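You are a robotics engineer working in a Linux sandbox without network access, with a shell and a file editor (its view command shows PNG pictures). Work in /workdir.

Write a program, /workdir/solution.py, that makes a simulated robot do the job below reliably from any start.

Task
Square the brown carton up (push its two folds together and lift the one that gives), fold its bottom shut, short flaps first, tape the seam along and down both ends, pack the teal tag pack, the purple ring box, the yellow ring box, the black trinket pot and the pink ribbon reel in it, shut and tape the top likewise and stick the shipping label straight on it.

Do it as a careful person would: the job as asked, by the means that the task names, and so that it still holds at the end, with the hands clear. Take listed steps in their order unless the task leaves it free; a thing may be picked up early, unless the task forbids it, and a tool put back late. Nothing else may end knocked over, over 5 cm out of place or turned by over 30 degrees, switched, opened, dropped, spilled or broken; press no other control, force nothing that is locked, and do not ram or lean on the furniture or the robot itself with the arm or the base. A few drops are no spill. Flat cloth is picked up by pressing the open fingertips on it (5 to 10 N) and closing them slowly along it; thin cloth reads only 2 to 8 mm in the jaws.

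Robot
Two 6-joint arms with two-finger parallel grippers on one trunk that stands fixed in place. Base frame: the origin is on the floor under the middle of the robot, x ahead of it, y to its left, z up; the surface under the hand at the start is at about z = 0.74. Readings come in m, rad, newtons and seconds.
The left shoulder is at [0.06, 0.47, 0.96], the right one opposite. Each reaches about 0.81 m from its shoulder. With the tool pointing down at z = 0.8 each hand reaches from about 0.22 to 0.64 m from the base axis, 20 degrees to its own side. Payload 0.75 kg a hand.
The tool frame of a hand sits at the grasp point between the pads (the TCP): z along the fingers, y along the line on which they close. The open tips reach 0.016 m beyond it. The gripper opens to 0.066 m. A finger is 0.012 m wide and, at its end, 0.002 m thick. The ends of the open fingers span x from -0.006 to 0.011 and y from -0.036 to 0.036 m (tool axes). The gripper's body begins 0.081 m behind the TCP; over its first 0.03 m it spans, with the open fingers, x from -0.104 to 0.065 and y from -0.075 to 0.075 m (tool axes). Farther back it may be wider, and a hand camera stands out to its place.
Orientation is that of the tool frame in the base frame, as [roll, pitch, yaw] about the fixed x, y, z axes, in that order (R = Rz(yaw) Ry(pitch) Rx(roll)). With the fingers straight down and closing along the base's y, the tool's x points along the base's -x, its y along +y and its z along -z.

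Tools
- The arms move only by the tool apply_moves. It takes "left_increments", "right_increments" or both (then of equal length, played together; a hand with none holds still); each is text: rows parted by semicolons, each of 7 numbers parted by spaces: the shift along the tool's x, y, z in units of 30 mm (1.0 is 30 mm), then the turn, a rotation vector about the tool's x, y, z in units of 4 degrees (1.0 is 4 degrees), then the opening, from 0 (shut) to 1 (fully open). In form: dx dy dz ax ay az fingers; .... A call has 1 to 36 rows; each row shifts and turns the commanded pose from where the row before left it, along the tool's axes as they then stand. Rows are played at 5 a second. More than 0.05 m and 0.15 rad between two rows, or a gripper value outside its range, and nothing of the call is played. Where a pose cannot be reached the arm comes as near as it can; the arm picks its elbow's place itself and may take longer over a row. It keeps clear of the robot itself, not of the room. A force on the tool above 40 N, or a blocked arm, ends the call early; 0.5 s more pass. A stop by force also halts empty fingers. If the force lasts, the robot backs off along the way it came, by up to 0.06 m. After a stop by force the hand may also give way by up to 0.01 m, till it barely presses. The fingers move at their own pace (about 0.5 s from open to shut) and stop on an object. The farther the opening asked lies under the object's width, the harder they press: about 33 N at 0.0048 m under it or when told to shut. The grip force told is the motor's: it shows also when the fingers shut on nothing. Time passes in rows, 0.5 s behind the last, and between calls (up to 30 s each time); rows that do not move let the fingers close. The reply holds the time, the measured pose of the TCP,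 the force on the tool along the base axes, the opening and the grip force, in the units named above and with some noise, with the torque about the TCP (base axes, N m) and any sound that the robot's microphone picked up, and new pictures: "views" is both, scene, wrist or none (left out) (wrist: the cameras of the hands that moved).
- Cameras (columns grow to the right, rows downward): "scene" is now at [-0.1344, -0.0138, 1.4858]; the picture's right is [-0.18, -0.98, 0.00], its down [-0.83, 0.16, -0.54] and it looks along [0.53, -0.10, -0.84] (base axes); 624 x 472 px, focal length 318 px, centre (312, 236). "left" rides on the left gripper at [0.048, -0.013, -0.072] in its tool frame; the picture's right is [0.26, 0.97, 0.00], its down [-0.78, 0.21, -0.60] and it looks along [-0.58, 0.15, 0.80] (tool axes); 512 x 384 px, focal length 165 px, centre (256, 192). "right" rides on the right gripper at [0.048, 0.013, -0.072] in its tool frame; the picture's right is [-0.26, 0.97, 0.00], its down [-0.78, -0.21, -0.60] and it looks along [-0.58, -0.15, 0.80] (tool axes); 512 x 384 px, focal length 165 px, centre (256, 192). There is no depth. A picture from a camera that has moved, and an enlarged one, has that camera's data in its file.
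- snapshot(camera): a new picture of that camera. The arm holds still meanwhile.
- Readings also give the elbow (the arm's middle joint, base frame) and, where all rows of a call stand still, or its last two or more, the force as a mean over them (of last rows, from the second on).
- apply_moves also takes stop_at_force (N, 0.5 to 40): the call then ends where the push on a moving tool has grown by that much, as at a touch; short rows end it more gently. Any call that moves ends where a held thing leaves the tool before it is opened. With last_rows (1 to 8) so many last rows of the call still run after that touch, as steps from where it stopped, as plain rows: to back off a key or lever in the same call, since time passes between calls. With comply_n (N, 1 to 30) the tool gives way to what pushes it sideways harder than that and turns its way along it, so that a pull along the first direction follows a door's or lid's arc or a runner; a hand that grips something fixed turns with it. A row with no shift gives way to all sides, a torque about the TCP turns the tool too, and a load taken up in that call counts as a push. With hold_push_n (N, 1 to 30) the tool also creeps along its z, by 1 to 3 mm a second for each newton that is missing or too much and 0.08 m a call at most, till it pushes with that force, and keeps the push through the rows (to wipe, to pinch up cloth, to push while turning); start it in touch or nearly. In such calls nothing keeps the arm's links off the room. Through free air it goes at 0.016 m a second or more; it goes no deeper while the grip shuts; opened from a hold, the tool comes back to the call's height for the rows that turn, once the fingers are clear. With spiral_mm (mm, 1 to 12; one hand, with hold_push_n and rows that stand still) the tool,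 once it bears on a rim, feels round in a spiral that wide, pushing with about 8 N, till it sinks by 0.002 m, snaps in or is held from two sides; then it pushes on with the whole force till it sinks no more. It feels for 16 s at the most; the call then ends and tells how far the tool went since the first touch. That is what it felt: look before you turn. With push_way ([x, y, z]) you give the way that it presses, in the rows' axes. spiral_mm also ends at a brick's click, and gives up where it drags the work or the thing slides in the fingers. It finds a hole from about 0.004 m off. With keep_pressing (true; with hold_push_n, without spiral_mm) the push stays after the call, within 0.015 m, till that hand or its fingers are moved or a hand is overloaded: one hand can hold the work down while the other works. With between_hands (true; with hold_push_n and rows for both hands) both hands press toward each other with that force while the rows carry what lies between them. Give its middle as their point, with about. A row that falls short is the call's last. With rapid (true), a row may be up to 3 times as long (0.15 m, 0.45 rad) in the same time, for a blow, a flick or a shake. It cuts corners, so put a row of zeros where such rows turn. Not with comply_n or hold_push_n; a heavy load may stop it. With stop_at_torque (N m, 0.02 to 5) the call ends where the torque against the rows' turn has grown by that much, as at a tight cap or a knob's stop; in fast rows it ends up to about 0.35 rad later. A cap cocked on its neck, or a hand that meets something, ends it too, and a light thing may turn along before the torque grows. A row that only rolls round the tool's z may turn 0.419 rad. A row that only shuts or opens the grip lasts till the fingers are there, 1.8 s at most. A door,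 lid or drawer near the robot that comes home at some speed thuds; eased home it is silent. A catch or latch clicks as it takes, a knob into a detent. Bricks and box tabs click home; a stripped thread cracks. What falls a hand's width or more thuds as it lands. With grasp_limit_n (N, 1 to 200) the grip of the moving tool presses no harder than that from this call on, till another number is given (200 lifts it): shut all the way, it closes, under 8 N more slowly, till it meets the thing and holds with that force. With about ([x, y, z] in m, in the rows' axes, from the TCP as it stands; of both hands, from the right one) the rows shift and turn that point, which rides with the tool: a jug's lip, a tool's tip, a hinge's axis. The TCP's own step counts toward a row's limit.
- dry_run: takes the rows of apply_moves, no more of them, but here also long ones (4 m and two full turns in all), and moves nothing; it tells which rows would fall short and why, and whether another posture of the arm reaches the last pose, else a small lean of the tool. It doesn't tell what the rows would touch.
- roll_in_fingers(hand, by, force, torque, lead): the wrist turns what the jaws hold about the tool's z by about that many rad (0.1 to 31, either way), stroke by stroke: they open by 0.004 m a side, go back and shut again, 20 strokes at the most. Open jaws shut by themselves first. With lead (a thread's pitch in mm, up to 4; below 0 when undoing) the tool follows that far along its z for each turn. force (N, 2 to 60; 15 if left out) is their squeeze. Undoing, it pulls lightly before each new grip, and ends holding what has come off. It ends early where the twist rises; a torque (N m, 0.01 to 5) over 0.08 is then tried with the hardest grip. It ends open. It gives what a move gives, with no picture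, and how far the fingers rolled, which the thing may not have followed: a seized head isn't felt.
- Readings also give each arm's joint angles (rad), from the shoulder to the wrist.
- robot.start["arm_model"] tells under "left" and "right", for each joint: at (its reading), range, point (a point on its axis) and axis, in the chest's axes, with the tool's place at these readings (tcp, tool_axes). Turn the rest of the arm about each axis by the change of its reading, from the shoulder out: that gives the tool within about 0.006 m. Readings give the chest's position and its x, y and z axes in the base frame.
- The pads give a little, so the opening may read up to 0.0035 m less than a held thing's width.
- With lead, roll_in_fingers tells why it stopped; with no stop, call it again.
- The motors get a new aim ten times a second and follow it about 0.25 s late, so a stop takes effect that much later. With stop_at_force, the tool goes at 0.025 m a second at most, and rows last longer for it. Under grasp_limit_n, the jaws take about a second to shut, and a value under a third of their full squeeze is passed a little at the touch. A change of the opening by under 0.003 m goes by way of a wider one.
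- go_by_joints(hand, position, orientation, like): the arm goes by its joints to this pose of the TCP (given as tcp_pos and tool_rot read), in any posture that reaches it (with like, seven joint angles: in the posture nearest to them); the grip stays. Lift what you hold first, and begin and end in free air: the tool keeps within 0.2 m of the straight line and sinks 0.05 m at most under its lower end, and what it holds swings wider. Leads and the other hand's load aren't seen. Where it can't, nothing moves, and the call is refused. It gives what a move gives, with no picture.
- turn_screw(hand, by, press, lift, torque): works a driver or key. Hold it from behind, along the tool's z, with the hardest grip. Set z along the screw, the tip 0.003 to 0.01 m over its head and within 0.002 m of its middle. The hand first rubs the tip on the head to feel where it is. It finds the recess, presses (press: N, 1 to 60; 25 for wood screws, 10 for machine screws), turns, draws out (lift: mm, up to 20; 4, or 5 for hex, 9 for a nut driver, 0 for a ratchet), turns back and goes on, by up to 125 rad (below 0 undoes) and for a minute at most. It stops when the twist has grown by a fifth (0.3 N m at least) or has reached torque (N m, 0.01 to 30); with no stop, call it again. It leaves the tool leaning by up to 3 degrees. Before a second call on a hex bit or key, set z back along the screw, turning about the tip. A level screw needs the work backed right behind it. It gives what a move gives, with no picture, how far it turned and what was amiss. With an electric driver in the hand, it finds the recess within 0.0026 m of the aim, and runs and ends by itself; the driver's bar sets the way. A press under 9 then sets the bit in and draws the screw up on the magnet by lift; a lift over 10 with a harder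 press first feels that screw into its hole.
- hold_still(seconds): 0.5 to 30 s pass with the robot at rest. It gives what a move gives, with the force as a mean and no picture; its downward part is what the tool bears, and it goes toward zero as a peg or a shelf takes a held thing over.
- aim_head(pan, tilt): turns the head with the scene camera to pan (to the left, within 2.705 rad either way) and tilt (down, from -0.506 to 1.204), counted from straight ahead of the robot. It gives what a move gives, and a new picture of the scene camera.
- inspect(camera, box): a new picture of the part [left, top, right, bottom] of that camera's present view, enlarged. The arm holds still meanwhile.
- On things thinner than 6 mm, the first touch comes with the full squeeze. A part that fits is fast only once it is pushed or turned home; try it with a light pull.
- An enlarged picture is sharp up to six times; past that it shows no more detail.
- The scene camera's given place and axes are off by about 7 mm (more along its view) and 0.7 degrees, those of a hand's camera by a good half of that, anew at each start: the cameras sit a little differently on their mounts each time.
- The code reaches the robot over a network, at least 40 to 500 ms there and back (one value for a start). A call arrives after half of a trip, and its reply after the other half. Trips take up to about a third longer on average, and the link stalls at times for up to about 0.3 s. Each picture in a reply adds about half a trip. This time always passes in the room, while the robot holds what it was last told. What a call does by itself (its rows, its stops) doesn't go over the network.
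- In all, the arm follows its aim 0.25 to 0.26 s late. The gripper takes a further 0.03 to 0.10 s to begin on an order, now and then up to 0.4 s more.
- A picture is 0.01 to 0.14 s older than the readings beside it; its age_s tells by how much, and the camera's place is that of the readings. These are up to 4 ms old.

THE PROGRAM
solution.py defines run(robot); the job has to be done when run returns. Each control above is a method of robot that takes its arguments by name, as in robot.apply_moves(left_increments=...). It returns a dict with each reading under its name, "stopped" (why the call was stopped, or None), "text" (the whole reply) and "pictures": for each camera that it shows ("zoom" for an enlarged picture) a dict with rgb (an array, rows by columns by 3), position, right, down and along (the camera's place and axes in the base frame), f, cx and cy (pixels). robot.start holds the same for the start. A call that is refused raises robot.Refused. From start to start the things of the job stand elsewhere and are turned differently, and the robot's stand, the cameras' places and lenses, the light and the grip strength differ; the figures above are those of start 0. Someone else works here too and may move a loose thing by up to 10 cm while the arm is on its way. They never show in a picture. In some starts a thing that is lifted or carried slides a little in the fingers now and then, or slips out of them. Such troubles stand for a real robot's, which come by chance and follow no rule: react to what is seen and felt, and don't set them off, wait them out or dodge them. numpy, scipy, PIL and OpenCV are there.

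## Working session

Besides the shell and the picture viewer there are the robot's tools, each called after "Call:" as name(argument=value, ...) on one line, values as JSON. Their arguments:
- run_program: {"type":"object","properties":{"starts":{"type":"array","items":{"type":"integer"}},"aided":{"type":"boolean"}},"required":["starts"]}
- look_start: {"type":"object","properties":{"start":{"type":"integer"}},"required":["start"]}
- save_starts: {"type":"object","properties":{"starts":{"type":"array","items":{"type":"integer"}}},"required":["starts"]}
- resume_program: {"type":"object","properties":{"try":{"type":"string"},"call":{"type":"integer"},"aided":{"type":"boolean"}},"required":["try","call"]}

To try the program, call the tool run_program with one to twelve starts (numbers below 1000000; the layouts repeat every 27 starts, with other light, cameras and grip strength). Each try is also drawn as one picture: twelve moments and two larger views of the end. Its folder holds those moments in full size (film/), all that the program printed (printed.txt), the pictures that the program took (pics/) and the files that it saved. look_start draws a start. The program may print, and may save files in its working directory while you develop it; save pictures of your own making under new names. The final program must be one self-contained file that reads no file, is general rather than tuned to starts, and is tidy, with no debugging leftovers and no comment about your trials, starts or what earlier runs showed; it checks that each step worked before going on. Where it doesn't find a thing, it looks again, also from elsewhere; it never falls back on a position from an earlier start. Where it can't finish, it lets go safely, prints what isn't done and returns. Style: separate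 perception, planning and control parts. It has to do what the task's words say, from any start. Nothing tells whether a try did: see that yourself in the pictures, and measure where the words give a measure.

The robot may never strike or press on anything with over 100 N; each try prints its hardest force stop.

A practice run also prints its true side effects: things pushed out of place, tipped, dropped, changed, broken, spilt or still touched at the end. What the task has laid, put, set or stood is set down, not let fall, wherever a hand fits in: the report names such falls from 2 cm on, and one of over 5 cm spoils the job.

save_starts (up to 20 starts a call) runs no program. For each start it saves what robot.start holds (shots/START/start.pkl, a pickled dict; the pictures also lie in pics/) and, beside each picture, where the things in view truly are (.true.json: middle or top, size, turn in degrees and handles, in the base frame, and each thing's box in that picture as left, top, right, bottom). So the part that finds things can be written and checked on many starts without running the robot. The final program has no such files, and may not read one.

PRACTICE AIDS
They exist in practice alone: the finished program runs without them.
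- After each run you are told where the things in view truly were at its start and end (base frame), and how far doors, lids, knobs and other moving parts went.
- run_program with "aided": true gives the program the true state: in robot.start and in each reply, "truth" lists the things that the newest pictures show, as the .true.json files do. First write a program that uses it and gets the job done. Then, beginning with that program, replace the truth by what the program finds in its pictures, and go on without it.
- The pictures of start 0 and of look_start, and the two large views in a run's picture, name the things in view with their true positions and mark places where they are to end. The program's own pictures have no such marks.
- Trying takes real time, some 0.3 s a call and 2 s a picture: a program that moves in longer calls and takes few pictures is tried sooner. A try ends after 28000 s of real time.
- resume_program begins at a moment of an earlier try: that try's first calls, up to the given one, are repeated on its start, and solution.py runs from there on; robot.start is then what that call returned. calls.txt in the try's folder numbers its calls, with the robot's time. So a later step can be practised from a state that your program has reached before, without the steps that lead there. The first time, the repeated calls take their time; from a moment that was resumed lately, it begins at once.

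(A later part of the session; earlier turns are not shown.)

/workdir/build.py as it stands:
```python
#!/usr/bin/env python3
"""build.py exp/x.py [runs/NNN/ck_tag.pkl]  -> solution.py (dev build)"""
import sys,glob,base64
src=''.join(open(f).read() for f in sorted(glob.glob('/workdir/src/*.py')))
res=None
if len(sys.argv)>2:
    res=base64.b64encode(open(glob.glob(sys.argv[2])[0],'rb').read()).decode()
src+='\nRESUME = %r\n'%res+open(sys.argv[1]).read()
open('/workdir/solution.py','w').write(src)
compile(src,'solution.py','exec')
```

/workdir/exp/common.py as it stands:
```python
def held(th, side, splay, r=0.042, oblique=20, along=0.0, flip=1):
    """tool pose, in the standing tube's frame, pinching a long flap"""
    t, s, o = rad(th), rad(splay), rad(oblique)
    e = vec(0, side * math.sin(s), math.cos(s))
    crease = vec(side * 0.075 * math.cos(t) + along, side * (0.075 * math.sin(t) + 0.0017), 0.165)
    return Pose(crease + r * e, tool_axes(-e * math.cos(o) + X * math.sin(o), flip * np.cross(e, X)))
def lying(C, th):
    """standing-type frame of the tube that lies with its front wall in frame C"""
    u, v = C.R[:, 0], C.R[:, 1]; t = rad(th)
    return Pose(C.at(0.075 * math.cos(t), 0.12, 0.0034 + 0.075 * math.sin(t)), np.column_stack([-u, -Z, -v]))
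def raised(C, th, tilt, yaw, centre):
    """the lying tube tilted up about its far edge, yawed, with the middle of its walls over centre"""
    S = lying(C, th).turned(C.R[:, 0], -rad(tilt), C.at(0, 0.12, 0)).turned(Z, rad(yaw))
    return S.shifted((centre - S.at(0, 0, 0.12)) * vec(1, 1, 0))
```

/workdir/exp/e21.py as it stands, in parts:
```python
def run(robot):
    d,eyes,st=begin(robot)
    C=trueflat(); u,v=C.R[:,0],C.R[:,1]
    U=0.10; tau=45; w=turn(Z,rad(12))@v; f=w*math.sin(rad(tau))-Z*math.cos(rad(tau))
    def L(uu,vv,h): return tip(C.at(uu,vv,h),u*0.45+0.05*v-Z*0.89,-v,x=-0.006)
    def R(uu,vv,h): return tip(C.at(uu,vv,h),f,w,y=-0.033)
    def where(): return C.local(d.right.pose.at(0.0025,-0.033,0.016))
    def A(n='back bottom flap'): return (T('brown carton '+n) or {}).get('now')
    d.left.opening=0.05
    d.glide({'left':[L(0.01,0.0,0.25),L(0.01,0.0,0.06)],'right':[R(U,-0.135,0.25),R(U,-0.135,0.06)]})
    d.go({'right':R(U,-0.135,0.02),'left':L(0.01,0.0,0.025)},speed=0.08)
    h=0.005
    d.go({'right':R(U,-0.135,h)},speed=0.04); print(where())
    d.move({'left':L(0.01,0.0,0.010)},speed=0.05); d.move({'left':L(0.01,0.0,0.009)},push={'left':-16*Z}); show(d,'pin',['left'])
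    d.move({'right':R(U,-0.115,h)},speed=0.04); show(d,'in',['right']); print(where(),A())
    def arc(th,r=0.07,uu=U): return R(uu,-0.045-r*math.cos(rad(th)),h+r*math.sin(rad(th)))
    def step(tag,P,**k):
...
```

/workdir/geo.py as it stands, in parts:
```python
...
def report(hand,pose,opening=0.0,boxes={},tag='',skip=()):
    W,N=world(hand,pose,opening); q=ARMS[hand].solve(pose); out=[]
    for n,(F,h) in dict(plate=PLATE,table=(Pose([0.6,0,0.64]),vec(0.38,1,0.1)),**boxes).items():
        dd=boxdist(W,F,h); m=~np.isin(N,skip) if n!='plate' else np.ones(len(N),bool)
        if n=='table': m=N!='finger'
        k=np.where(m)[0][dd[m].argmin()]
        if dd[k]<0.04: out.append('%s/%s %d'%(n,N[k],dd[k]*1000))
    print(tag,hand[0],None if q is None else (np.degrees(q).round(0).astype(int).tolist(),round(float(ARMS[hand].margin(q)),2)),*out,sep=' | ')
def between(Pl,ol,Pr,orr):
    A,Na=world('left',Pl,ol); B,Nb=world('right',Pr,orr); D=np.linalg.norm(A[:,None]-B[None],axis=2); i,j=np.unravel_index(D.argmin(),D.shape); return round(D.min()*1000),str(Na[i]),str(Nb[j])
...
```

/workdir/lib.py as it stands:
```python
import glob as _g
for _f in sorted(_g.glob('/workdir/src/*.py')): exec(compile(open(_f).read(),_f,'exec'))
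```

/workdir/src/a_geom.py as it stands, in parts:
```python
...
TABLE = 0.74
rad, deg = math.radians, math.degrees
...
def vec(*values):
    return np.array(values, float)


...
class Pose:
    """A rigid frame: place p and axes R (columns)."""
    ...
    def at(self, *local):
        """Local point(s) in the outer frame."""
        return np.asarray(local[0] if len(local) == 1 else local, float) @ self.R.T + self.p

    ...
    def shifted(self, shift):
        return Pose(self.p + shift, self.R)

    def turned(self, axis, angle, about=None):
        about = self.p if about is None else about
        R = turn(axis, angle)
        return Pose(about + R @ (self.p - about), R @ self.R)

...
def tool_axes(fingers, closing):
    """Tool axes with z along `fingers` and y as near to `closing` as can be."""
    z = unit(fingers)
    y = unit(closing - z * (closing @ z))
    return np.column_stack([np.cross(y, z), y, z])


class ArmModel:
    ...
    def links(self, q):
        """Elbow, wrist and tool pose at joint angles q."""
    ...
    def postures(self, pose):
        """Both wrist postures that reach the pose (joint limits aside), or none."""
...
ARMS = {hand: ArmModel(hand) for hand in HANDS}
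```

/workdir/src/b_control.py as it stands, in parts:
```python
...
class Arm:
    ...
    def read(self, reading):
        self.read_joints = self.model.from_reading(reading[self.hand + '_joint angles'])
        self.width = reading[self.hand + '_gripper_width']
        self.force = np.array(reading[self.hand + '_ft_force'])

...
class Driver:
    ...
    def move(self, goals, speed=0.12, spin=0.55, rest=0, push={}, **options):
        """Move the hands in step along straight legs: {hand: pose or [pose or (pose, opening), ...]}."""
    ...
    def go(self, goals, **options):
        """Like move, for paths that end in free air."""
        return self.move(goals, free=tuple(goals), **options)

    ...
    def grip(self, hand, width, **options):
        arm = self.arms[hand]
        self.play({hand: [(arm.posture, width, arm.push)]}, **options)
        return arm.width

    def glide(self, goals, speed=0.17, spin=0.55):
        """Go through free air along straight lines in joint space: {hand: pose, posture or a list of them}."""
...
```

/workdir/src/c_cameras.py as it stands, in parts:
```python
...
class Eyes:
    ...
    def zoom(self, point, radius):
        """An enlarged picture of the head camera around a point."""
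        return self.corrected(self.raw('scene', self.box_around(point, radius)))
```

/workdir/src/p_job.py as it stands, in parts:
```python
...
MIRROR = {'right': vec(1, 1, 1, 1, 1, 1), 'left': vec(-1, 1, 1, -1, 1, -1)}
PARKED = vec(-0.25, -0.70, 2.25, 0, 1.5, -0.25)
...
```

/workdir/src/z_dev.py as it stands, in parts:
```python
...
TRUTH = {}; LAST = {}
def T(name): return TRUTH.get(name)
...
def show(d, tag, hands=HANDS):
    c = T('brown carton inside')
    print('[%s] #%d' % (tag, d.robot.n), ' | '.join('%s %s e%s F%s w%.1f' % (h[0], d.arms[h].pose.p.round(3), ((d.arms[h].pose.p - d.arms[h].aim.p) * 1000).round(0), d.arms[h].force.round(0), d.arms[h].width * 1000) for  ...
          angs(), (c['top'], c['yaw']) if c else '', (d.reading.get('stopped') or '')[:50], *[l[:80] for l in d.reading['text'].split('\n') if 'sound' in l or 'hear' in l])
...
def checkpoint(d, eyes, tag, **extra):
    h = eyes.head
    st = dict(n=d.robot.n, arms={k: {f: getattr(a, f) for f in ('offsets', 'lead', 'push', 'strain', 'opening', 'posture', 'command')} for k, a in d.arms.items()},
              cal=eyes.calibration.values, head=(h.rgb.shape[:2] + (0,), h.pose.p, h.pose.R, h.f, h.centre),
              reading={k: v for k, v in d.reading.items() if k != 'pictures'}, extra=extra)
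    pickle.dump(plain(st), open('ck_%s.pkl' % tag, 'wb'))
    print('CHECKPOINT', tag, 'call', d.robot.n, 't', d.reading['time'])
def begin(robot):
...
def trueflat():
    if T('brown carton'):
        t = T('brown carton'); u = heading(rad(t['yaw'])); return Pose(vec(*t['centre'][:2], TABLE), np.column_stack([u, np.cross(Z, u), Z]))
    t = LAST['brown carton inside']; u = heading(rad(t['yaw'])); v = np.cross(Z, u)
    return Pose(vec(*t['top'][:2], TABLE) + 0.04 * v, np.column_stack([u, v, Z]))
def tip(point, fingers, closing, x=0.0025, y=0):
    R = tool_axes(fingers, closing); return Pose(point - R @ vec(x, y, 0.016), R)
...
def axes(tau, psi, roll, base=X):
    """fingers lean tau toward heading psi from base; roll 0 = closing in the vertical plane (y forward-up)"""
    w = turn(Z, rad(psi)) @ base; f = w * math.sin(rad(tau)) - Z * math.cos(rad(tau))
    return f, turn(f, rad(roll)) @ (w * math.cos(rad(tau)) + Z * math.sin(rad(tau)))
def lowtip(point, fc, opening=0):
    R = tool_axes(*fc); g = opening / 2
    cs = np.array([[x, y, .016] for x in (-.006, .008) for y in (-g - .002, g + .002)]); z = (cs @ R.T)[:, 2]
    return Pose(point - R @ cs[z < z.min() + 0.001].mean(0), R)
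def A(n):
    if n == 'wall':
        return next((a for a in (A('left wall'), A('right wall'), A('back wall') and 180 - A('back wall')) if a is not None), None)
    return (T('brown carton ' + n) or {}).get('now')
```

```bash
cd /workdir && cp exp/common.py src/y_common.py && cat > tmp/c.py <<'E'
from geo import *
C=Pose([0.445,-0.06,TABLE],np.column_stack([-Y,X,Z]))
cen=vec(0.41,-0.095,0)
for tilt,yaw,sp,k in ((0,0,30,0),(15,-25,30,.2),(30,-45,30,.4),(50,-65,25,.6),(70,-80,20,.8),(90,-90,15,1)):
    c0=lying(C,16).at(0,0,.12)
    S=raised(C,16+6*k,tilt,yaw,c0+(cen-c0)*k); P=S@held(16+6*k,-1,sp)
    report('right',P,0.003,tag='t%d'%tilt)
    W=S.at([[sx*.075*math.cos(rad(18))+a,sx*.075*math.sin(rad(18)),z] for sx in (1,-1) for a in (-.11,.11) for z in (0,.24)])
    print('   ',W.min(0).round(3),W.max(0).round(3))
S=Pose(vec(*cen[:2],TABLE))
for th in (22,50,90,130,172):
  for al in (-0.03,):
    L=S@held(th,1,25,along=al); R=S@held(th,-1,25)
    report('left',L,0.003,tag='th%d'%th); report('right',R,0.003); print('   ',between(L,0.003,R,0.003))
E
python3 - < tmp/c.py
```

```text
t0 | r | ([54, 28, 143, 35, -54, -85], 0.51) | plate/wrist 35 | table/rail 32
    [ 0.325 -0.313  0.741] [0.565 0.049 0.787]
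t15 | r | ([66, 17, 124, -77, 43, 55], 0.83)
    [ 0.262 -0.341  0.742] [0.614 0.091 0.849]
t30 | r | ([64, 17, 107, -43, 54, 39], 0.85)
    [ 0.237 -0.327  0.743] [0.625 0.093 0.904]
t50 | r | ([60, 16, 95, -26, 63, 43], 0.86)
    [ 0.235 -0.272  0.743] [0.613 0.053 0.957]
t70 | r | ([56, 11, 98, -17, 58, 54], 0.95)
    [ 0.235 -0.196  0.742] [ 0.599 -0.009  0.984]
t90 | r | ([53, 5, 110, -11, 42, 63], 1.06)
    [ 0.229 -0.118  0.74 ] [ 0.591 -0.072  0.98 ]
th22 | l | ([-54, 42, 54, 3, 53, -59], 0.41)
 | r | ([49, 1, 118, 0, 29, 54], 0.94)
    (60, 'rail', 'rail')
th50 | l | ([-54, 33, 69, 3, 46, -60], 0.56)
 | r | ([43, 0, 120, 7, 29, 43], 0.91)
    (80, 'rail', 'rail')
th90 | l | ([-57, 25, 83, 6, 41, -65], 0.71)
 | r | ([36, 4, 114, 14, 32, 30], 1.01)
    (107, 'rail', 'rail')
th130 | l | ([-64, 23, 86, 11, 41, -75], 0.73)
 | r | ([34, 13, 102, 14, 35, 29], 0.92)
    (110, 'rail', 'rail')
th172 | l | ([-69, 29, 76, 14, 46, -81], 0.63)
 | r | ([37, 21, 90, 10, 39, 35], 0.77)
    (76, 'd405', 'rail')
```

```bash
cd /workdir && cat > exp/e25.py <<'E'
def run(robot):
    d,eyes,st=begin(robot)
    C=trueflat(); u,v=C.R[:,0],C.R[:,1]
    def L(uu,vv,h): return lowtip(C.at(uu,vv,h),axes(40,-30,-90,v))
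    def R(uu,h,tau=32,vv=-0.04): return tip(C.at(uu,vv,h),*axes(tau,90,0,v),y=-0.033)
    def arc(t,r=0.145): return R(0.11+r*math.cos(rad(t)),0.003+r*math.sin(rad(t)),min(55,32+t/2))
    d.move({'right':[arc(35,0.135),arc(20,0.135),arc(8,0.14),R(0.28,0.03,35)]},speed=0.06)
    d.go({'left':[L(-0.04,-0.14,0.015),L(-0.04,-0.14,0.06),L(-0.14,-0.14,0.2)],'right':[R(0.28,0.08,10),R(0.28,0.16,10)]})
    C=trueflat(); t0=A('wall'); print(t0,C)
    S0=lying(C,t0); r=0.048
    P0=Pose((S0@held(t0,-1,0,r)).p,(S0@held(t0,-1,32,r)).R)
    pre=P0.shifted(-0.05*C.R[:,1]+0.008*Z); hi=pre.shifted(0.1*Z+0.02*X)
    def post(P): return max(ARMS['right'].postures(P),key=lambda q:q[4])
    print(np.degrees([post(hi),post(pre),post(P0)]).round())
    d.right.opening=0.036
    d.glide({'right':post(hi),'left':PARKED*MIRROR['left']}); show(d,'hi',['right'])
    d.go({'right':pre}); show(d,'pre',['right'])
    d.go({'right':P0},speed=0.05); show(d,'P0',['right'])
    d.grip('right',0); show(d,'grip',['right'])
    checkpoint(d,eyes,'pinch',C=C,t0=t0)
    cen=vec(0.41,-0.095,0); c0=S0.at(0,0,.12)
    for tilt,yaw,sp,k in ((15,-20,25,.2),(30,-45,25,.4),(50,-65,20,.6),(70,-80,15,.8),(90,-90,10,1)):
        S=raised(C,t0+6*k,tilt,yaw,c0+(cen-c0)*k+vec(0,-0.03,0)*math.sin(math.pi*k))
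        d.move({'right':S@held(t0+6*k,-1,sp,r)},speed=0.08); show(d,'t%d'%tilt,['right']); print(T('brown carton'))
    eyes.zoom(vec(0.41,-0.095,0.9),0.25); show(d,'look')
    checkpoint(d,eyes,'stand',C=C,t0=t0)
    for t in TRUTH.values():
        if 'carton' in t['name']: print(t)
E
./build.py exp/e25.py runs/033_start7/ck_up.pkl
```

```text
(no output)
```

Call:
resume_program(try="033_start7", call=100, aided=true)

```text
start 7: the program crashed; ended at 132 s after 7 calls; force stops 0; side effects: none; picture: runs/037_start7/film.png
truly, at the start (base frame, m): brown carton middle [0.419, -0.052, 0.742], turned -85.0 degrees; teal tag pack middle [0.54, 0.212, 0.76], turned -90.0 degrees; brown carton inside top [0.379, -0.055, 0.818], turned -85.0 degrees; purple ring box middle [0.369, 0.262, 0.768], turned -90.0 degrees; yellow ring box middle [0.369, 0.162, 0.768], turned -90.0 degrees; black trinket pot middle [0.456, 0.262, 0.771], turned -90.0 degrees; pink ribbon reel middle [0.456, 0.162, 0.761], turned -90.0 degrees; shipping label middle [0.66, 0.194, 0.815], turned -89.0 degrees; brown carton left bottom flap middle [0.336, -0.023, 0.748], turned to 0.0 degrees (shut 90.0, open 0.0); brown carton front bottom flap middle [0.335, -0.058, 0.742], turned to 0.0 degrees (shut 90.0, open 0.0); black work board middle [0.454, 0.212, 0.744], turned -90.0 degrees; brown carton left wall middle [0.416, -0.017, 0.748], turned to 2.0 degrees (shut 90.0, open 0.0); brown carton back bottom flap middle [0.347, -0.208, 0.751], turned to 0.0 degrees (shut 90.0, open 0.0); brown carton back wall middle [0.431, -0.201, 0.751], turned to 178.0 degrees (shut 90.0, open 0.0); brown carton left top flap middle [0.496, -0.01, 0.748], turned to 0.0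 degrees (shut 90.0, open 0.0); brown carton front top flap middle [0.502, -0.045, 0.742], turned to 0.0 degrees (shut 90.0, open 0.0)
truly, at the end (base frame, m): brown carton middle [0.439, -0.054, 0.742], turned -91.0 degrees; teal tag pack middle [0.54, 0.212, 0.76], turned -90.0 degrees; brown carton inside top [0.4, -0.053, 0.819], turned -91.0 degrees; purple ring box middle [0.369, 0.262, 0.768], turned -90.0 degrees; yellow ring box middle [0.369, 0.162, 0.768], turned -90.0 degrees; black trinket pot middle [0.456, 0.262, 0.771], turned -90.0 degrees; pink ribbon reel middle [0.456, 0.162, 0.761], turned -90.0 degrees; shipping label middle [0.66, 0.194, 0.815], turned -89.0 degrees; brown carton back bottom flap middle [0.353, -0.197, 0.787], turned to 0.0 degrees (shut 90.0, open 0.0); brown carton right bottom flap middle [0.356, -0.235, 0.763], turned to -0.0 degrees (shut 90.0, open 0.0); brown carton back wall middle [0.437, -0.198, 0.787], turned to 164.2 degrees (shut 90.0, open 0.0); brown carton right wall middle [0.436, -0.237, 0.762], turned to 15.8 degrees (shut 90.0, open 0.0); brown carton front bottom flap middle [0.355, -0.052, 0.742], turned to -0.5 degrees (shut 90.0, open 0.0); brown carton left bottom flap middle [0.361, -0.012, 0.775], turned to -13.0 degrees (shut 90.0, open 0.0); brown carton back top flap middle [0.521, -0.2, 0.786], turned to 0.0 degrees (shut 90.0, open 0.0); brown carton left wall middle [0.44, -0.015, 0.766], turned to 15.8 degrees (shut 90.0, open 0.0)
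truly, parts that move: brown carton left bottom flap turns from 90 (shut) to 0 (open) degrees: 0 at the start, -13 to 0 on the way, -13 at the end; brown carton front bottom flap turns from 90 (shut) to 0 (open) degrees: 0 at the start, -0.7 to 0 on the way, -0.5 at the end; brown carton left wall turns from 90 (shut) to 0 (open) degrees: 2 at the start, 2 to 51 on the way, 15.8 at the end; brown carton back bottom flap turns from 90 (shut) to 0 (open) degrees: 0 at the start, 0 to 0 on the way, 0 at the end; brown carton back wall turns from 90 (shut) to 0 (open) degrees: 178 at the start, 129 to 178 on the way, 164.2 at the end; brown carton left top flap turns from 90 (shut) to 0 (open) degrees: 0 at the start, 0 to 0 on the way, 0 at the end; brown carton front top flap turns from 90 (shut) to 0 (open) degrees: 0 at the start, 0 to 0 on the way, 0 at the end; brown carton right wall turns from 90 (shut) to 0 (open) degrees: 50.6 at the start, 15.8 to 51 on the way, 15.8 at the end
15.8 Pose([ 0.439 -0.054  0.74 ], z=[0. 0. 1.], y=[ 1.    -0.017  0.   ])
[[  66.    4.  146. -117.   42.   72.]
 [  71.   29.  146. -130.   57.   98.]
 [  59.   32.  142. -140.   55.   97.]]
[hi] #106 r [ 0.316 -0.195  0.895] e[1. 0. 1.] F[ 1.  2. -2.] w36.0 bw=164 rw=16 lbf=-13 lw=16  
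Traceback (most recent call last):
  File "solution.py", line 730, in run
    d.go({'right':pre}); show(d,'pre',['right'])
    ~~~~^^^^^^^^^^^^^^^
  File "solution.py", line 318, in go
    return self.move(goals, free=tuple(goals), **options)
           ~~~~~~~~~^^^^^^^^^^^^^^^^^^^^^^^^^^^^^^^^^^^^^
  File "solution.py", line 314, in move
    return self.play(paths, **options)
           ~~~~~~~~~^^^^^^^^^^^^^^^^^^
  File "solution.py", line 279, in play
    raise Trouble('the %s: %s' % (key, why))
<run_path>.Trouble: the right hand would fall short: row 3, 4, 5 (row 3: the arm would meet the robot's body; short by 0.012 m and 0.0 rad; no clear posture reaches the last pose from here; it does with the tool turned by [-0.14, 0.489, 0.122] rad about the base axes)
```

```bash
cd /workdir && cat > tmp/c.py <<'E'
from geo import *
for cy in (-0.06,-0.14):
  C=Pose([0.445,cy,TABLE],np.column_stack([-Y,X,Z])); S0=lying(C,16)
  for ob in (-30,-15,0,20,40):
    for sp in (32,42):
        P0=Pose((S0@held(16,-1,0,.048)).p,(S0@held(16,-1,sp,.048,ob)).R); pre=P0.shifted(-0.04*X+0.008*Z)
        out=[]
        for P in (pre,P0):
            q=max(ARMS['right'].postures(P),key=lambda q:q[4]); el,wr,_=ARMS['right'].links(q); out.append((np.degrees(q).round().astype(int).tolist(),wr.round(3).tolist()))
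        print(cy,ob,sp,*out)
E
python3 - < tmp/c.py
```

```text
-0.06 -30 32 ([74, 40, 112, -61, 74, 45], [0.165, -0.104, 0.886]) ([68, 43, 108, -66, 72, 43], [0.205, -0.104, 0.878])
-0.06 -30 42 ([71, 37, 111, -55, 70, 34], [0.183, -0.104, 0.91]) ([66, 39, 107, -59, 68, 31], [0.223, -0.104, 0.902])
-0.06 -15 32 ([74, 34, 124, -76, 62, 56], [0.148, -0.153, 0.897]) ([68, 37, 121, -81, 60, 54], [0.188, -0.153, 0.889])
-0.06 -15 42 ([71, 30, 124, -68, 55, 44], [0.169, -0.153, 0.924]) ([65, 32, 120, -73, 53, 41], [0.209, -0.153, 0.916])
-0.06 0 32 ([73, 30, 135, -98, 55, 73], [0.143, -0.204, 0.9]) ([65, 32, 132, -104, 53, 72], [0.183, -0.204, 0.892])
-0.06 0 42 ([69, 24, 135, -91, 44, 61], [0.164, -0.204, 0.928]) ([62, 27, 131, -97, 41, 60], [0.204, -0.204, 0.92])
-0.06 20 32 ([65, 29, 147, -137, 57, 99], [0.153, -0.272, 0.894]) ([56, 32, 143, -145, 55, 98], [0.193, -0.272, 0.886])
-0.06 20 42 ([60, 22, 146, -139, 42, 98], [0.173, -0.272, 0.92]) ([52, 26, 142, -148, 40, 98], [0.213, -0.272, 0.912])
-0.06 40 32 ([48, 34, 152, -177, 73, 112], [0.182, -0.333, 0.876]) ([40, 36, 146, 176, 68, 112], [0.222, -0.333, 0.868])
-0.06 40 42 ([45, 28, 152, 176, 59, 120], [0.198, -0.333, 0.897]) ([38, 31, 145, 169, 55, 121], [0.238, -0.333, 0.889])
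-0.14 -30 32 ([70, 34, 129, -69, 68, 55], [0.165, -0.184, 0.886]) ([63, 37, 125, -74, 66, 53], [0.205, -0.184, 0.878])
-0.14 -30 42 ([67, 30, 129, -63, 62, 42], [0.183, -0.184, 0.91]) ([60, 33, 124, -68, 61, 40], [0.223, -0.184, 0.902])
-0.14 -15 32 ([70, 29, 140, -87, 59, 69], [0.148, -0.233, 0.897]) ([62, 32, 136, -94, 58, 67], [0.188, -0.233, 0.889])
-0.14 -15 42 ([65, 24, 140, -81, 50, 55], [0.169, -0.233, 0.924]) ([58, 27, 135, -87, 48, 53], [0.209, -0.233, 0.916])
-0.14 0 32 ([66, 27, 150, -112, 57, 87], [0.143, -0.284, 0.9]) ([57, 30, 146, -121, 56, 86], [0.183, -0.284, 0.892])
-0.14 0 42 ([61, 20, 150, -110, 44, 76], [0.164, -0.284, 0.928]) ([52, 23, 145, -117, 41, 75], [0.204, -0.284, 0.92])
-0.14 20 32 ([52, 30, 160, -154, 69, 107], [0.153, -0.352, 0.894]) ([41, 32, 154, -163, 66, 104], [0.193, -0.352, 0.886])
-0.14 20 42 ([46, 21, 159, -160, 51, 107], [0.173, -0.352, 0.92]) ([38, 23, 153, -168, 48, 106], [0.213, -0.352, 0.912])
-0.14 40 32 ([25, 38, 161, 162, 84, 106], [0.182, -0.413, 0.876]) ([19, 37, 154, 156, 76, 107], [0.222, -0.413, 0.868])
-0.14 40 42 ([23, 29, 160, 156, 68, 116], [0.198, -0.413, 0.897]) ([18, 30, 153, 150, 62, 118], [0.238, -0.413, 0.889])
```

```bash
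cd /workdir && python3 - <<'E'
s=open('exp/e25.py').read()
s=s.replace("P0=Pose((S0@held(t0,-1,0,r)).p,(S0@held(t0,-1,32,r)).R)","P0=Pose((S0@held(t0,-1,0,r,0,0.012)).p+0.003*Z,(S0@held(t0,-1,40,r,0)).R)")
s=s.replace("pre=P0.shifted(-0.05*C.R[:,1]+0.008*Z)","pre=P0.shifted(-0.04*C.R[:,1]+0.004*Z)").replace("opening=0.036","opening=0.05")
s=s.replace("held(t0+6*k,-1,sp,r)","held(t0+6*k,-1,sp,r,0,0.012)").replace("(15,-20,25,.2)","(15,-15,28,.2)")
open('exp/e25.py','w').write(s)
E
./build.py exp/e25.py runs/033_start7/ck_up.pkl
```

```text
(no output)
```

Call:
resume_program(try="033_start7", call=100, aided=true)

```text
start 7: the program ran to its end; ended at 147 s after 23 calls; force stops 0; side effects: carton back bottom is still touched; picture: runs/038_start7/film.png
truly, at the start (base frame, m): brown carton middle [0.419, -0.052, 0.742], turned -85.0 degrees; teal tag pack middle [0.54, 0.212, 0.76], turned -90.0 degrees; brown carton inside top [0.379, -0.055, 0.818], turned -85.0 degrees; purple ring box middle [0.369, 0.262, 0.768], turned -90.0 degrees; yellow ring box middle [0.369, 0.162, 0.768], turned -90.0 degrees; black trinket pot middle [0.456, 0.262, 0.771], turned -90.0 degrees; pink ribbon reel middle [0.456, 0.162, 0.761], turned -90.0 degrees; shipping label middle [0.66, 0.194, 0.815], turned -89.0 degrees; brown carton left bottom flap middle [0.336, -0.023, 0.748], turned to 0.0 degrees (shut 90.0, open 0.0); brown carton front bottom flap middle [0.335, -0.058, 0.742], turned to 0.0 degrees (shut 90.0, open 0.0); black work board middle [0.454, 0.212, 0.744], turned -90.0 degrees; brown carton left wall middle [0.416, -0.017, 0.748], turned to 2.0 degrees (shut 90.0, open 0.0); brown carton back bottom flap middle [0.347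, -0.208, 0.751], turned to 0.0 degrees (shut 90.0, open 0.0); brown carton back wall middle [0.431, -0.201, 0.751], turned to 178.0 degrees (shut 90.0, open 0.0); brown carton left top flap middle [0.496, -0.01, 0.748], turned to 0.0 degrees (shut 90.0, open 0.0); brown carton front top flap middle [0.502, -0.045, 0.742], turned to 0.0 degrees (shut 90.0, open 0.0)
truly, at the end (base frame, m): brown carton middle [0.495, -0.122, 0.861], turned -180.0 degrees; teal tag pack middle [0.54, 0.212, 0.76], turned -90.0 degrees; purple ring box middle [0.369, 0.262, 0.768], turned -90.0 degrees; yellow ring box middle [0.369, 0.162, 0.768], turned -90.0 degrees; black trinket pot middle [0.456, 0.262, 0.771], turned -90.0 degrees; pink ribbon reel middle [0.456, 0.162, 0.761], turned -90.0 degrees; shipping label middle [0.66, 0.194, 0.815], turned -89.0 degrees; brown carton back bottom flap middle [0.343, -0.131, 0.942], turned to -21.2 degrees (shut 90.0, open 0.0); brown carton right bottom flap middle [0.308, -0.11, 0.936], turned to 0.0 degrees (shut 90.0, open 0.0); brown carton back wall middle [0.346, -0.135, 0.86], turned to 176.6 degrees (shut 90.0, open 0.0); brown carton right wall middle [0.31, -0.127, 0.857], turned to 3.4 degrees (shut 90.0, open 0.0); brown carton front bottom flap middle [0.493, -0.104, 0.943], turned to -0.4 degrees (shut 90.0, open 0.0); brown carton left bottom flap middle [0.529, -0.122, 0.943], turned to -13.1 degrees (shut 90.0, open 0.0); brown carton back top flap middle [0.348, -0.154, 0.779], turned to -1.4 degrees (shut 90.0, open 0.0); brown carton right top flap middle [0.312, -0.145, 0.78], turned to 1.2 degrees (shut 90.0, open 0.0); brown carton left wall middle [0.53, -0.13, 0.864], turned to 3.4 degrees (shut 90.0, open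 0.0)
truly, parts that move: brown carton left bottom flap turns from 90 (shut) to 0 (open) degrees: 0 at the start, -13.1 to 0 on the way, -13.1 at the end; brown carton front bottom flap turns from 90 (shut) to 0 (open) degrees: 0 at the start, -0.7 to 0 on the way, -0.4 at the end; brown carton left wall turns from 90 (shut) to 0 (open) degrees: 2 at the start, 2 to 51 on the way, 3.4 at the end; brown carton back bottom flap turns from 90 (shut) to 0 (open) degrees: 0 at the start, -29.2 to 0 on the way, -21.2 at the end; brown carton back wall turns from 90 (shut) to 0 (open) degrees: 178 at the start, 129 to 178 on the way, 176.6 at the end; brown carton left top flap turns from 90 (shut) to 0 (open) degrees: 0 at the start, 0 to 0 on the way, 0 at the end; brown carton front top flap turns from 90 (shut) to 0 (open) degrees: 0 at the start, 0 to 0 on the way, 0 at the end; brown carton right wall turns from 90 (shut) to 0 (open) degrees: 50.6 at the start, 2 to 51 on the way, 3.4 at the end
35  0.955] e[ 3. -3.  3.] F[4. 4. 3.] w2.4 bbf=-21 bw=177 rw=3 lbf=-13 btf=-1 rtf=1 ([0.494, -0.189, 0.916], -180.0) 
{'name': 'brown carton', 'centre': [0.495, -0.123, 0.861], 'size': [0.22, 0.091, 0.004], 'yaw': -180.0, 'tilt': 78, 'foot_top_z': [0.814, 0.909]}
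[look] #123 l [0.224 0.511 1.029] e[-2. -1. -4.] F[2. 0. 1.] w0.0 | r [ 0.354 -0.135  0.955] e[ 3. -3.  3.] F[4. 4. 3.] w2.4 bbf=-21 bw=177 rw=3 lbf=-13 btf=-1 rtf=1 ([0.494, -0.189, 0.916], -180.0) 
CHECKPOINT stand call 123 t 146.4
{'name': 'brown carton', 'centre': [0.495, -0.122, 0.861], 'size': [0.22, 0.091, 0.004], 'yaw': -180.0, 'tilt': 78, 'foot_top_z': [0.814, 0.909]}
{'name': 'brown carton inside', 'top': [0.494, -0.189, 0.916], 'size': [0.208, 0.138], 'yaw': -180.0}
{'name': 'brown carton back bottom flap', 'centre': [0.343, -0.131, 0.942], 'handles': [[0.307, -0.136, 0.971]], 'moves': 'turns', 'axis': [-1.0, 0.0, -0.02], 'pivot': [0.344, -0.125, 0.905], 'now': -21.2, 'shut_open': [90.0, 0.0]}
{'name': 'brown carton right bottom flap', 'centre': [0.308, -0.11, 0.936], 'handles': [[0.332, -0.102, 0.965]], 'moves': 'turns', 'axis': [1.0, 0.06, 0.01], 'pivot': [0.309, -0.118, 0.898], 'now': 0.0, 'shut_open': [90.0, 0.0]}
{'name': 'brown carton back wall', 'centre': [0.346, -0.135, 0.86], 'moves': 'turns', 'axis': [-0.02, 0.21, 0.98], 'pivot': [0.236, -0.133, 0.857], 'now': 176.6, 'shut_open': [90.0, 0.0]}
{'name': 'brown carton right wall', 'centre': [0.31, -0.127, 0.857], 'moves': 'turns', 'axis': [-0.02, 0.21, 0.98], 'pivot': [0.385, -0.124, 0.859], 'now': 3.4, 'shut_open': [90.0, 0.0]}
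{'name': 'brown carton front bottom flap', 'centre': [0.493, -0.104, 0.943], 'handles': [[0.528, -0.098, 0.973]], 'moves': 'turns', 'axis': [1.0, 0.0, 0.02], 'pivot': [0.494, -0.113, 0.906], 'now': -0.4, 'shut_open': [90.0, 0.0]}
{'name': 'brown carton left bottom flap', 'centre': [0.529, -0.122, 0.943], 'handles': [[0.505, -0.124, 0.972]], 'moves': 'turns', 'axis': [-1.0, -0.06, -0.01], 'pivot': [0.529, -0.122, 0.905], 'now': -13.1, 'shut_open': [90.0, 0.0]}
{'name': 'brown carton back top flap', 'centre': [0.348, -0.154, 0.779], 'handles': [[0.348, -0.161, 0.75]], 'moves': 'turns', 'axis': [1.0, 0.0, 0.02], 'pivot': [0.347, -0.145, 0.816], 'now': -1.4, 'shut_open': [90.0, 0.0]}
{'name': 'brown carton right top flap', 'centre': [0.312, -0.145, 0.78], 'handles': [[0.313, -0.152, 0.751]], 'moves': 'turns', 'axis': [-1.0, -0.06, -0.01], 'pivot': [0.311, -0.136, 0.817], 'now': 1.2, 'shut_open': [90.0, 0.0]}
```

```bash
cd /workdir && cut -c1-220 runs/038_start7/printed.txt | head -22
```

```text
15.6 Pose([ 0.439 -0.054  0.74 ], z=[0. 0. 1.], y=[ 1.    -0.017  0.   ])
[[ 69.  10. 129. -72.  49.  34.]
 [ 73.  27. 131. -87.  47.  61.]
 [ 66.  29. 128. -92.  45.  59.]]
[hi] #106 r [ 0.325 -0.184  0.892] e[ 1. -0. -0.] F[ 0. -0.  2.] w50.0 bw=164 rw=16 lbf=-13 lw=16  
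[pre] #108 r [ 0.305 -0.184  0.794] e[1. 0. 1.] F[-1. -2.  3.] w50.0 bw=164 rw=16 lbf=-13 lw=16  
[P0] #110 r [ 0.344 -0.185  0.787] e[ 0. -0. -1.] F[-2. -2.  2.] w50.0 bw=164 rw=16 lbf=-13 lw=16  
[grip] #112 r [ 0.347 -0.185  0.788] e[3. 1. 0.] F[-2. -2.  2.] w3.5 bbf=-29 bw=178 rw=2 lbf=-13 btf=-2 rtf=2 ([0.402, -0.046, 0.827], -90.0) 
CHECKPOINT pinch call 112 t 136.8
[t15] #114 r [ 0.345 -0.175  0.862] e[-1. -0. -1.] F[ 0. -1. -2.] w2.4 bbf=-17 bw=173 rw=7 lbf=-13 btf=-1 rtf=1 ([0.445, -0.059, 0.877], -104.0) 
{'name': 'brown carton', 'centre': [0.449, -0.06, 0.79], 'size': [0.22, 0.091, 0.004], 'yaw': -104.0, 'tilt': 25, 'foot_top_z': [0.769, 0.811]}
[t30] #116 r [ 0.346 -0.147  0.905] e[-1. -3. -1.] F[-3. -4. -0.] w2.4 bbf=-16 bw=171 rw=9 lbf=-13 btf=-1 rtf=1 ([0.489, -0.095, 0.9], -135.0) 
{'name': 'brown carton', 'centre': [0.477, -0.083, 0.815], 'size': [0.22, 0.091, 0.004], 'yaw': -135.0, 'tilt': 38, 'foot_top_z': [0.785, 0.846]}
[t50] #118 r [ 0.356 -0.139  0.946] e[-1. -2. -1.] F[-0. -2. -2.] w2.4 bbf=-14 bw=167 rw=13 lbf=-13 btf=-1 rtf=1 ([0.501, -0.128, 0.916], -155.0) 
{'name': 'brown carton', 'centre': [0.484, -0.091, 0.84], 'size': [0.22, 0.091, 0.004], 'yaw': -155.0, 'tilt': 55, 'foot_top_z': [0.801, 0.879]}
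[t70] #120 r [ 0.359 -0.137  0.959] e[ 0. -3. -4.] F[ 4.  4. -0.] w2.4 bbf=-14 bw=168 rw=12 lbf=-13 btf=-1 rtf=1 ([0.5, -0.157, 0.918], -170.0) 
{'name': 'brown carton', 'centre': [0.491, -0.099, 0.855], 'size': [0.22, 0.091, 0.004], 'yaw': -170.0, 'tilt': 70, 'foot_top_z': [0.811, 0.899]}
[t90] #122 r [ 0.354 -0.135  0.955] e[ 3. -3.  3.] F[4. 4. 3.] w2.4 bbf=-21 bw=177 rw=3 lbf=-13 btf=-1 rtf=1 ([0.494, -0.189, 0.916], -180.0) 
{'name': 'brown carton', 'centre': [0.495, -0.123, 0.861], 'size': [0.22, 0.091, 0.004], 'yaw': -180.0, 'tilt': 78, 'foot_top_z': [0.814, 0.909]}
[look] #123 l [0.224 0.511 1.029] e[-2. -1. -4.] F[2. 0. 1.] w0.0 | r [ 0.354 -0.135  0.955] e[ 3. -3.  3.] F[4. 4. 3.] w2.4 bbf=-21 bw=177 rw=3 lbf=-13 btf=-1 rtf=1 ([0.494, -0.189, 0.916], -180.0) 
CHECKPOINT stand call 123 t 146.4
{'name': 'brown carton', 'centre': [0.495, -0.122, 0.861], 'size': [0.22, 0.091, 0.004], 'yaw': -180.0, 'tilt': 78, 'foot_top_z': [0.814, 0.909]}
```

View /workdir/runs/038_start7/film.png

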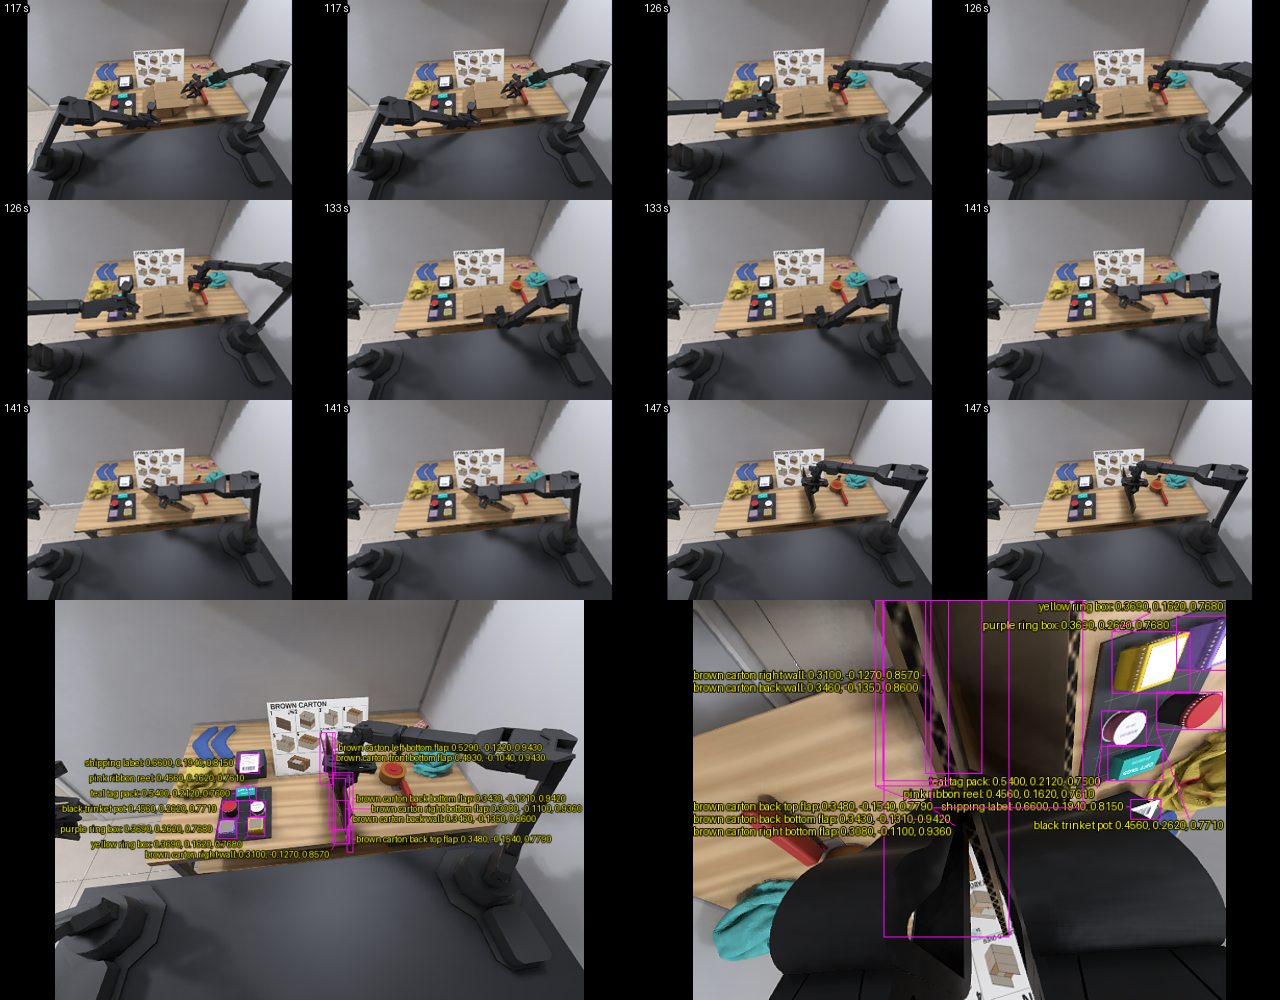

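```bash
cd /workdir
cat > exp/e26.py <<'E'
def run(robot):
    d,eyes,st=begin(robot)
    C=trueflat(); u,v=C.R[:,0],C.R[:,1]
    def L(uu,vv,h): return lowtip(C.at(uu,vv,h),axes(40,-30,-90,v))
    def R(uu,h,tau=32,vv=-0.04): return tip(C.at(uu,vv,h),*axes(tau,90,0,v),y=-0.033)
    def arc(t,r=0.145): return R(0.11+r*math.cos(rad(t)),0.003+r*math.sin(rad(t)),min(55,32+t/2))
    d.move({'right':[arc(35,0.135),arc(20,0.135),arc(8,0.14),R(0.28,0.03,35)]},speed=0.06)
    d.go({'left':[L(-0.04,-0.14,0.015),L(-0.04,-0.14,0.06)],'right':R(0.28,0.08,10)})
    C=trueflat(); u,v=C.R[:,0],C.R[:,1]; t0=A('wall'); print(t0)
    def S(uu,h): return lowtip(C.at(uu,0,h),axes(35,-90,-90,v),0.066)
    def K(t,back=0,below=0.018):
        c=C.at(0.11+0.15*math.cos(rad(t))+0.003+back,0,0.005+0.15*math.sin(rad(t)))
        Rm=tool_axes(*axes(max(0,10-t/6),90,90,v)); return Pose(c-Rm@vec(0.009+0.3*below,0,0.016-below),Rm)
    d.left.opening=0.066
    d.glide({'left':[S(-0.125,0.12),S(-0.125,0.05)],'right':[K(t0,0.015).shifted(0.05*Z)]})
    d.go({'left':S(-0.122,0.003),'right':K(t0,0.012)},speed=0.05)
    def step(ts,f=0):
        d.move({'left':S(-0.112,0.002),'right':[K(t) for t in ts]},speed=0.06,push={'left':f*u,'right':-f*u}); print(ts,A('wall'))
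    step([t0],3); step([t0+5,30,45],5); step([60,75,84],2); step([75,60,45,30],0)
    d.go({'left':[S(-0.125,0.01),S(-0.13,0.15)],'right':[K(30,0.02),K(30,0.02).shifted(0.08*Z)]})
    C=trueflat(); t0=A('wall'); print(t0,C)
    checkpoint(d,eyes,'sq')
    S0=lying(C,t0); r=0.046
    P0=Pose((S0@held(t0,-1,0,r,0)).p+0.002*Z,(S0@held(t0,-1,28,r,0)).R)
    pre=P0.shifted(-0.05*C.R[:,1]+0.004*Z); hi=pre.shifted(0.07*Z)
    def post(P): return max(ARMS['right'].postures(P),key=lambda q:q[4])
    print(np.degrees([post(hi),post(pre),post(P0)]).round())
    d.right.opening=0.05
    d.glide({'right':post(hi),'left':PARKED*MIRROR['left']}); show(d,'hi',['right'])
    d.go({'right':pre}); show(d,'pre',['right'])
    d.go({'right':P0},speed=0.05); show(d,'P0',['right'])
    far=C.at(0,0.12,0)
    def tilted(a): return Pose(P0.turned(C.R[:,0],-rad(a),far).p,P0.R)
    d.move({'right':[(tilted(4),0.03),(tilted(9),0.016),(tilted(14),0.007),(tilted(16),0)]},speed=0.08,rest=2); show(d,'grip',['right'])
    checkpoint(d,eyes,'pinch',C=C,t0=t0)
    cen=vec(0.41,-0.095,0); c0=S0.at(0,0,.12)
    for tilt,yaw,k in ((30,-20,.2),(45,-45,.4),(60,-65,.6),(75,-80,.8),(90,-90,1)):
        S=raised(C,t0,tilt,yaw,c0+(cen-c0)*k+vec(0,-0.03,0)*math.sin(math.pi*k)).shifted(0.008*Z)
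        d.move({'right':S@held(t0,-1,3,r,0)},speed=0.1); show(d,'t%d'%tilt,['right']); print(T('brown carton'))
    S=Pose(vec(*cen[:2],TABLE))
    d.move({'right':S@held(t0,-1,3,r,0)},speed=0.05); show(d,'down',['right']); print(T('brown carton'))
    checkpoint(d,eyes,'stand',C=C,t0=t0)
E
./build.py exp/e26.py runs/033_start7/ck_up.pkl
```

```text
(no output)
```

Call:
resume_program(try="033_start7", call=100, aided=true)

```text
start 7: the program ran to its end; ended at 168 s after 38 calls; force stops 0; side effects: none; picture: runs/039_start7/film.png
truly, at the start (base frame, m): brown carton middle [0.419, -0.052, 0.742], turned -85.0 degrees; teal tag pack middle [0.54, 0.212, 0.76], turned -90.0 degrees; brown carton inside top [0.379, -0.055, 0.818], turned -85.0 degrees; purple ring box middle [0.369, 0.262, 0.768], turned -90.0 degrees; yellow ring box middle [0.369, 0.162, 0.768], turned -90.0 degrees; black trinket pot middle [0.456, 0.262, 0.771], turned -90.0 degrees; pink ribbon reel middle [0.456, 0.162, 0.761], turned -90.0 degrees; shipping label middle [0.66, 0.194, 0.815], turned -89.0 degrees; brown carton left bottom flap middle [0.336, -0.023, 0.748], turned to 0.0 degrees (shut 90.0, open 0.0); brown carton front bottom flap middle [0.335, -0.058, 0.742], turned to 0.0 degrees (shut 90.0, open 0.0); black work board middle [0.454, 0.212, 0.744], turned -90.0 degrees; brown carton left wall middle [0.416, -0.017, 0.748], turned to 2.0 degrees (shut 90.0, open 0.0); brown carton back bottom flap middle [0.347, -0.208, 0.751], turned to 0.0 degrees (shut 90.0, open 0.0); brown carton back wall middle [0.431, -0.201, 0.751], turned to 178.0 degrees (shut 90.0, open 0.0); brown carton left top flap middle [0.496, -0.01, 0.748], turned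 to 0.0 degrees (shut 90.0, open 0.0); brown carton front top flap middle [0.502, -0.045, 0.742], turned to 0.0 degrees (shut 90.0, open 0.0)
truly, at the end (base frame, m): brown carton middle [0.47, -0.046, 0.742], turned -84.0 degrees; teal tag pack middle [0.54, 0.212, 0.76], turned -90.0 degrees; brown carton inside top [0.43, -0.049, 0.818], turned -84.0 degrees; purple ring box middle [0.369, 0.262, 0.768], turned -90.0 degrees; yellow ring box middle [0.369, 0.162, 0.768], turned -90.0 degrees; black trinket pot middle [0.456, 0.262, 0.771], turned -90.0 degrees; pink ribbon reel middle [0.456, 0.162, 0.761], turned -90.0 degrees; shipping label middle [0.66, 0.194, 0.815], turned -89.0 degrees; brown carton back bottom flap middle [0.399, -0.188, 0.812], turned to -0.1 degrees (shut 90.0, open 0.0); brown carton back wall middle [0.483, -0.179, 0.812], turned to 153.7 degrees (shut 90.0, open 0.0); brown carton right bottom flap middle [0.407, -0.231, 0.775], turned to -0.0 degrees (shut 90.0, open 0.0); brown carton left bottom flap middle [0.386, -0.006, 0.786], turned to -13.0 degrees (shut 90.0, open 0.0); brown carton front bottom flap middle [0.386, -0.054, 0.742], turned to 0.2 degrees (shut 90.0, open 0.0); brown carton right wall middle [0.487, -0.223, 0.775], turned to 26.3 degrees (shut 90.0, open 0.0); brown carton left wall middle [0.465, -0.002, 0.779], turned to 26.3 degrees (shut 90.0, open 0.0); brown carton back top flap middle [0.566, -0.171, 0.812], turned to 0.0 degrees (shut 90.0, open 0.0)
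truly, parts that move: brown carton left bottom flap turns from 90 (shut) to 0 (open) degrees: 0 at the start, -13 to 0 on the way, -13 at the end; brown carton front bottom flap turns from 90 (shut) to 0 (open) degrees: 0 at the start, -0.7 to 0.2 on the way, 0.2 at the end; brown carton left wall turns from 90 (shut) to 0 (open) degrees: 2 at the start, 2 to 86.1 on the way, 26.3 at the end; brown carton back bottom flap turns from 90 (shut) to 0 (open) degrees: 0 at the start, -0.1 to 0 on the way, -0.1 at the end; brown carton back wall turns from 90 (shut) to 0 (open) degrees: 178 at the start, 94 to 178 on the way, 153.7 at the end; brown carton left top flap turns from 90 (shut) to 0 (open) degrees: 0 at the start, -0.4 to 0 on the way, -0.4 at the end; brown carton front top flap turns from 90 (shut) to 0 (open) degrees: 0 at the start, 0 to 0 on the way, 0 at the end; brown carton right wall turns from 90 (shut) to 0 (open) degrees: 50.6 at the start, 15.8 to 86.1 on the way, 26.3 at the end
15.8
[15.8] 16.1
[20.8, 30, 45] 45.3
[60, 75, 84] 86.1
[75, 60, 45, 30] 31.9
29.5 Pose([ 0.442 -0.059  0.74 ], z=[0. 0. 1.], y=[ 1.  0. -0.])
CHECKPOINT sq call 118 t 144.4
[[  77.   13.  134.  -84.   60.   52.]
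 [  77.   27.  134.  -92.   59.   68.]
 [  68.   29.  131. -100.   56.   67.]]
[hi] #120 r [ 0.302 -0.189  0.896] e[1. 0. 0.] F[ 0.  3. -2.] w50.2 bw=150 rw=30 lbf=-13 lw=30  
  MISS right 0.029 [ 0.301  -0.1896  0.825 ]
[pre] #122 r [ 0.301 -0.192  0.854] e[ 0. -2. 21.] F[ 0. -2.  2.] w50.2 bw=150 rw=30 lbf=-13 lw=30  
  MISS right 0.02 [ 0.351  -0.1896  0.821 ]
[P0] #124 r [ 0.352 -0.194  0.84 ] e[ 1. -3. 12.] F[-1. -2.  2.] w50.2 bw=154 rw=26 lbf=-13 lw=26  
[grip] #126 r [ 0.382 -0.191  0.89 ] e[ 0. -1. 14.] F[-1.  0. -4.] w0.0 bw=154 rw=26 lbf=-13 lw=26  
CHECKPOINT pinch call 126 t 157.9
[t30] #128 r [ 0.358 -0.179  0.936] e[-0. -2. 12.] F[-2. -4. -0.] w0.0 bw=154 rw=26 lbf=-13 lw=26  
{'name': 'brown carton', 'centre': [0.47, -0.046, 0.742], 'size': [0.22, 0.091, 0.004], 'yaw': -84.0, 'tilt': 0, 'foot_top_z': [0.74, 0.743]}
[t45] #130 r [ 0.358 -0.164  0.965] e[-0. -2. 11.] F[-2. -4. -0.] w0.0 bw=154 rw=26 lbf=-13 lw=26  
{'name': 'brown carton', 'centre': [0.47, -0.046, 0.742], 'size': [0.22, 0.091, 0.004], 'yaw': -84.0, 'tilt': 0, 'foot_top_z': [0.74, 0.743]}
[t60] #132 r [ 0.359 -0.156  0.983] e[-0. -3. 12.] F[-4. -4. -1.] w0.0 bw=154 lbf=-13 rw=26 lw=26  
{'name': 'brown carton', 'centre': [0.47, -0.046, 0.742], 'size': [0.22, 0.091, 0.004], 'yaw': -84.0, 'tilt': 0, 'foot_top_z': [0.74, 0.743]}
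[t75] #134 r [ 0.355 -0.147  0.983] e[-0. -1. 10.] F[3. 4. 0.] w0.0 bw=154 lbf=-13 rw=26 lw=26  
{'name': 'brown carton', 'centre': [0.47, -0.046, 0.742], 'size': [0.22, 0.091, 0.004], 'yaw': -84.0, 'tilt': 0, 'foot_top_z': [0.74, 0.743]}
[t90] #136 r [ 0.344 -0.137  0.969] e[-0. -1. 10.] F[ 3.  4. -1.] w0.0 bw=154 lbf=-13 rw=26 lw=26  
{'name': 'brown carton', 'centre': [0.47, -0.046, 0.742], 'size': [0.22, 0.091, 0.004], 'yaw': -84.0, 'tilt': 0, 'foot_top_z': [0.74, 0.743]}
[down] #138 r [ 0.344 -0.137  0.961] e[-0. -1. 10.] F[ 0. -0.  1.] w0.0 bw=154 lbf=-13 rw=26 lw=26  
{'name': 'brown carton', 'centre': [0.47, -0.046, 0.742], 'size': [0.22, 0.091, 0.004], 'yaw': -84.0, 'tilt': 0, 'foot_top_z': [0.74, 0.743]}
CHECKPOINT stand call 138 t 168.2
```

```bash
cd /workdir && sed -n '119,124p' runs/039_start7/calls.txt | cut -c1-900; cat runs/039_start7/calls.txt | wc -l
```

```text
119 144.8 s dry_run
120 151.5 s apply_moves
121 151.8 s dry_run
122 153.0 s apply_moves
123 153.2 s dry_run
124 155.2 s apply_moves
138
```

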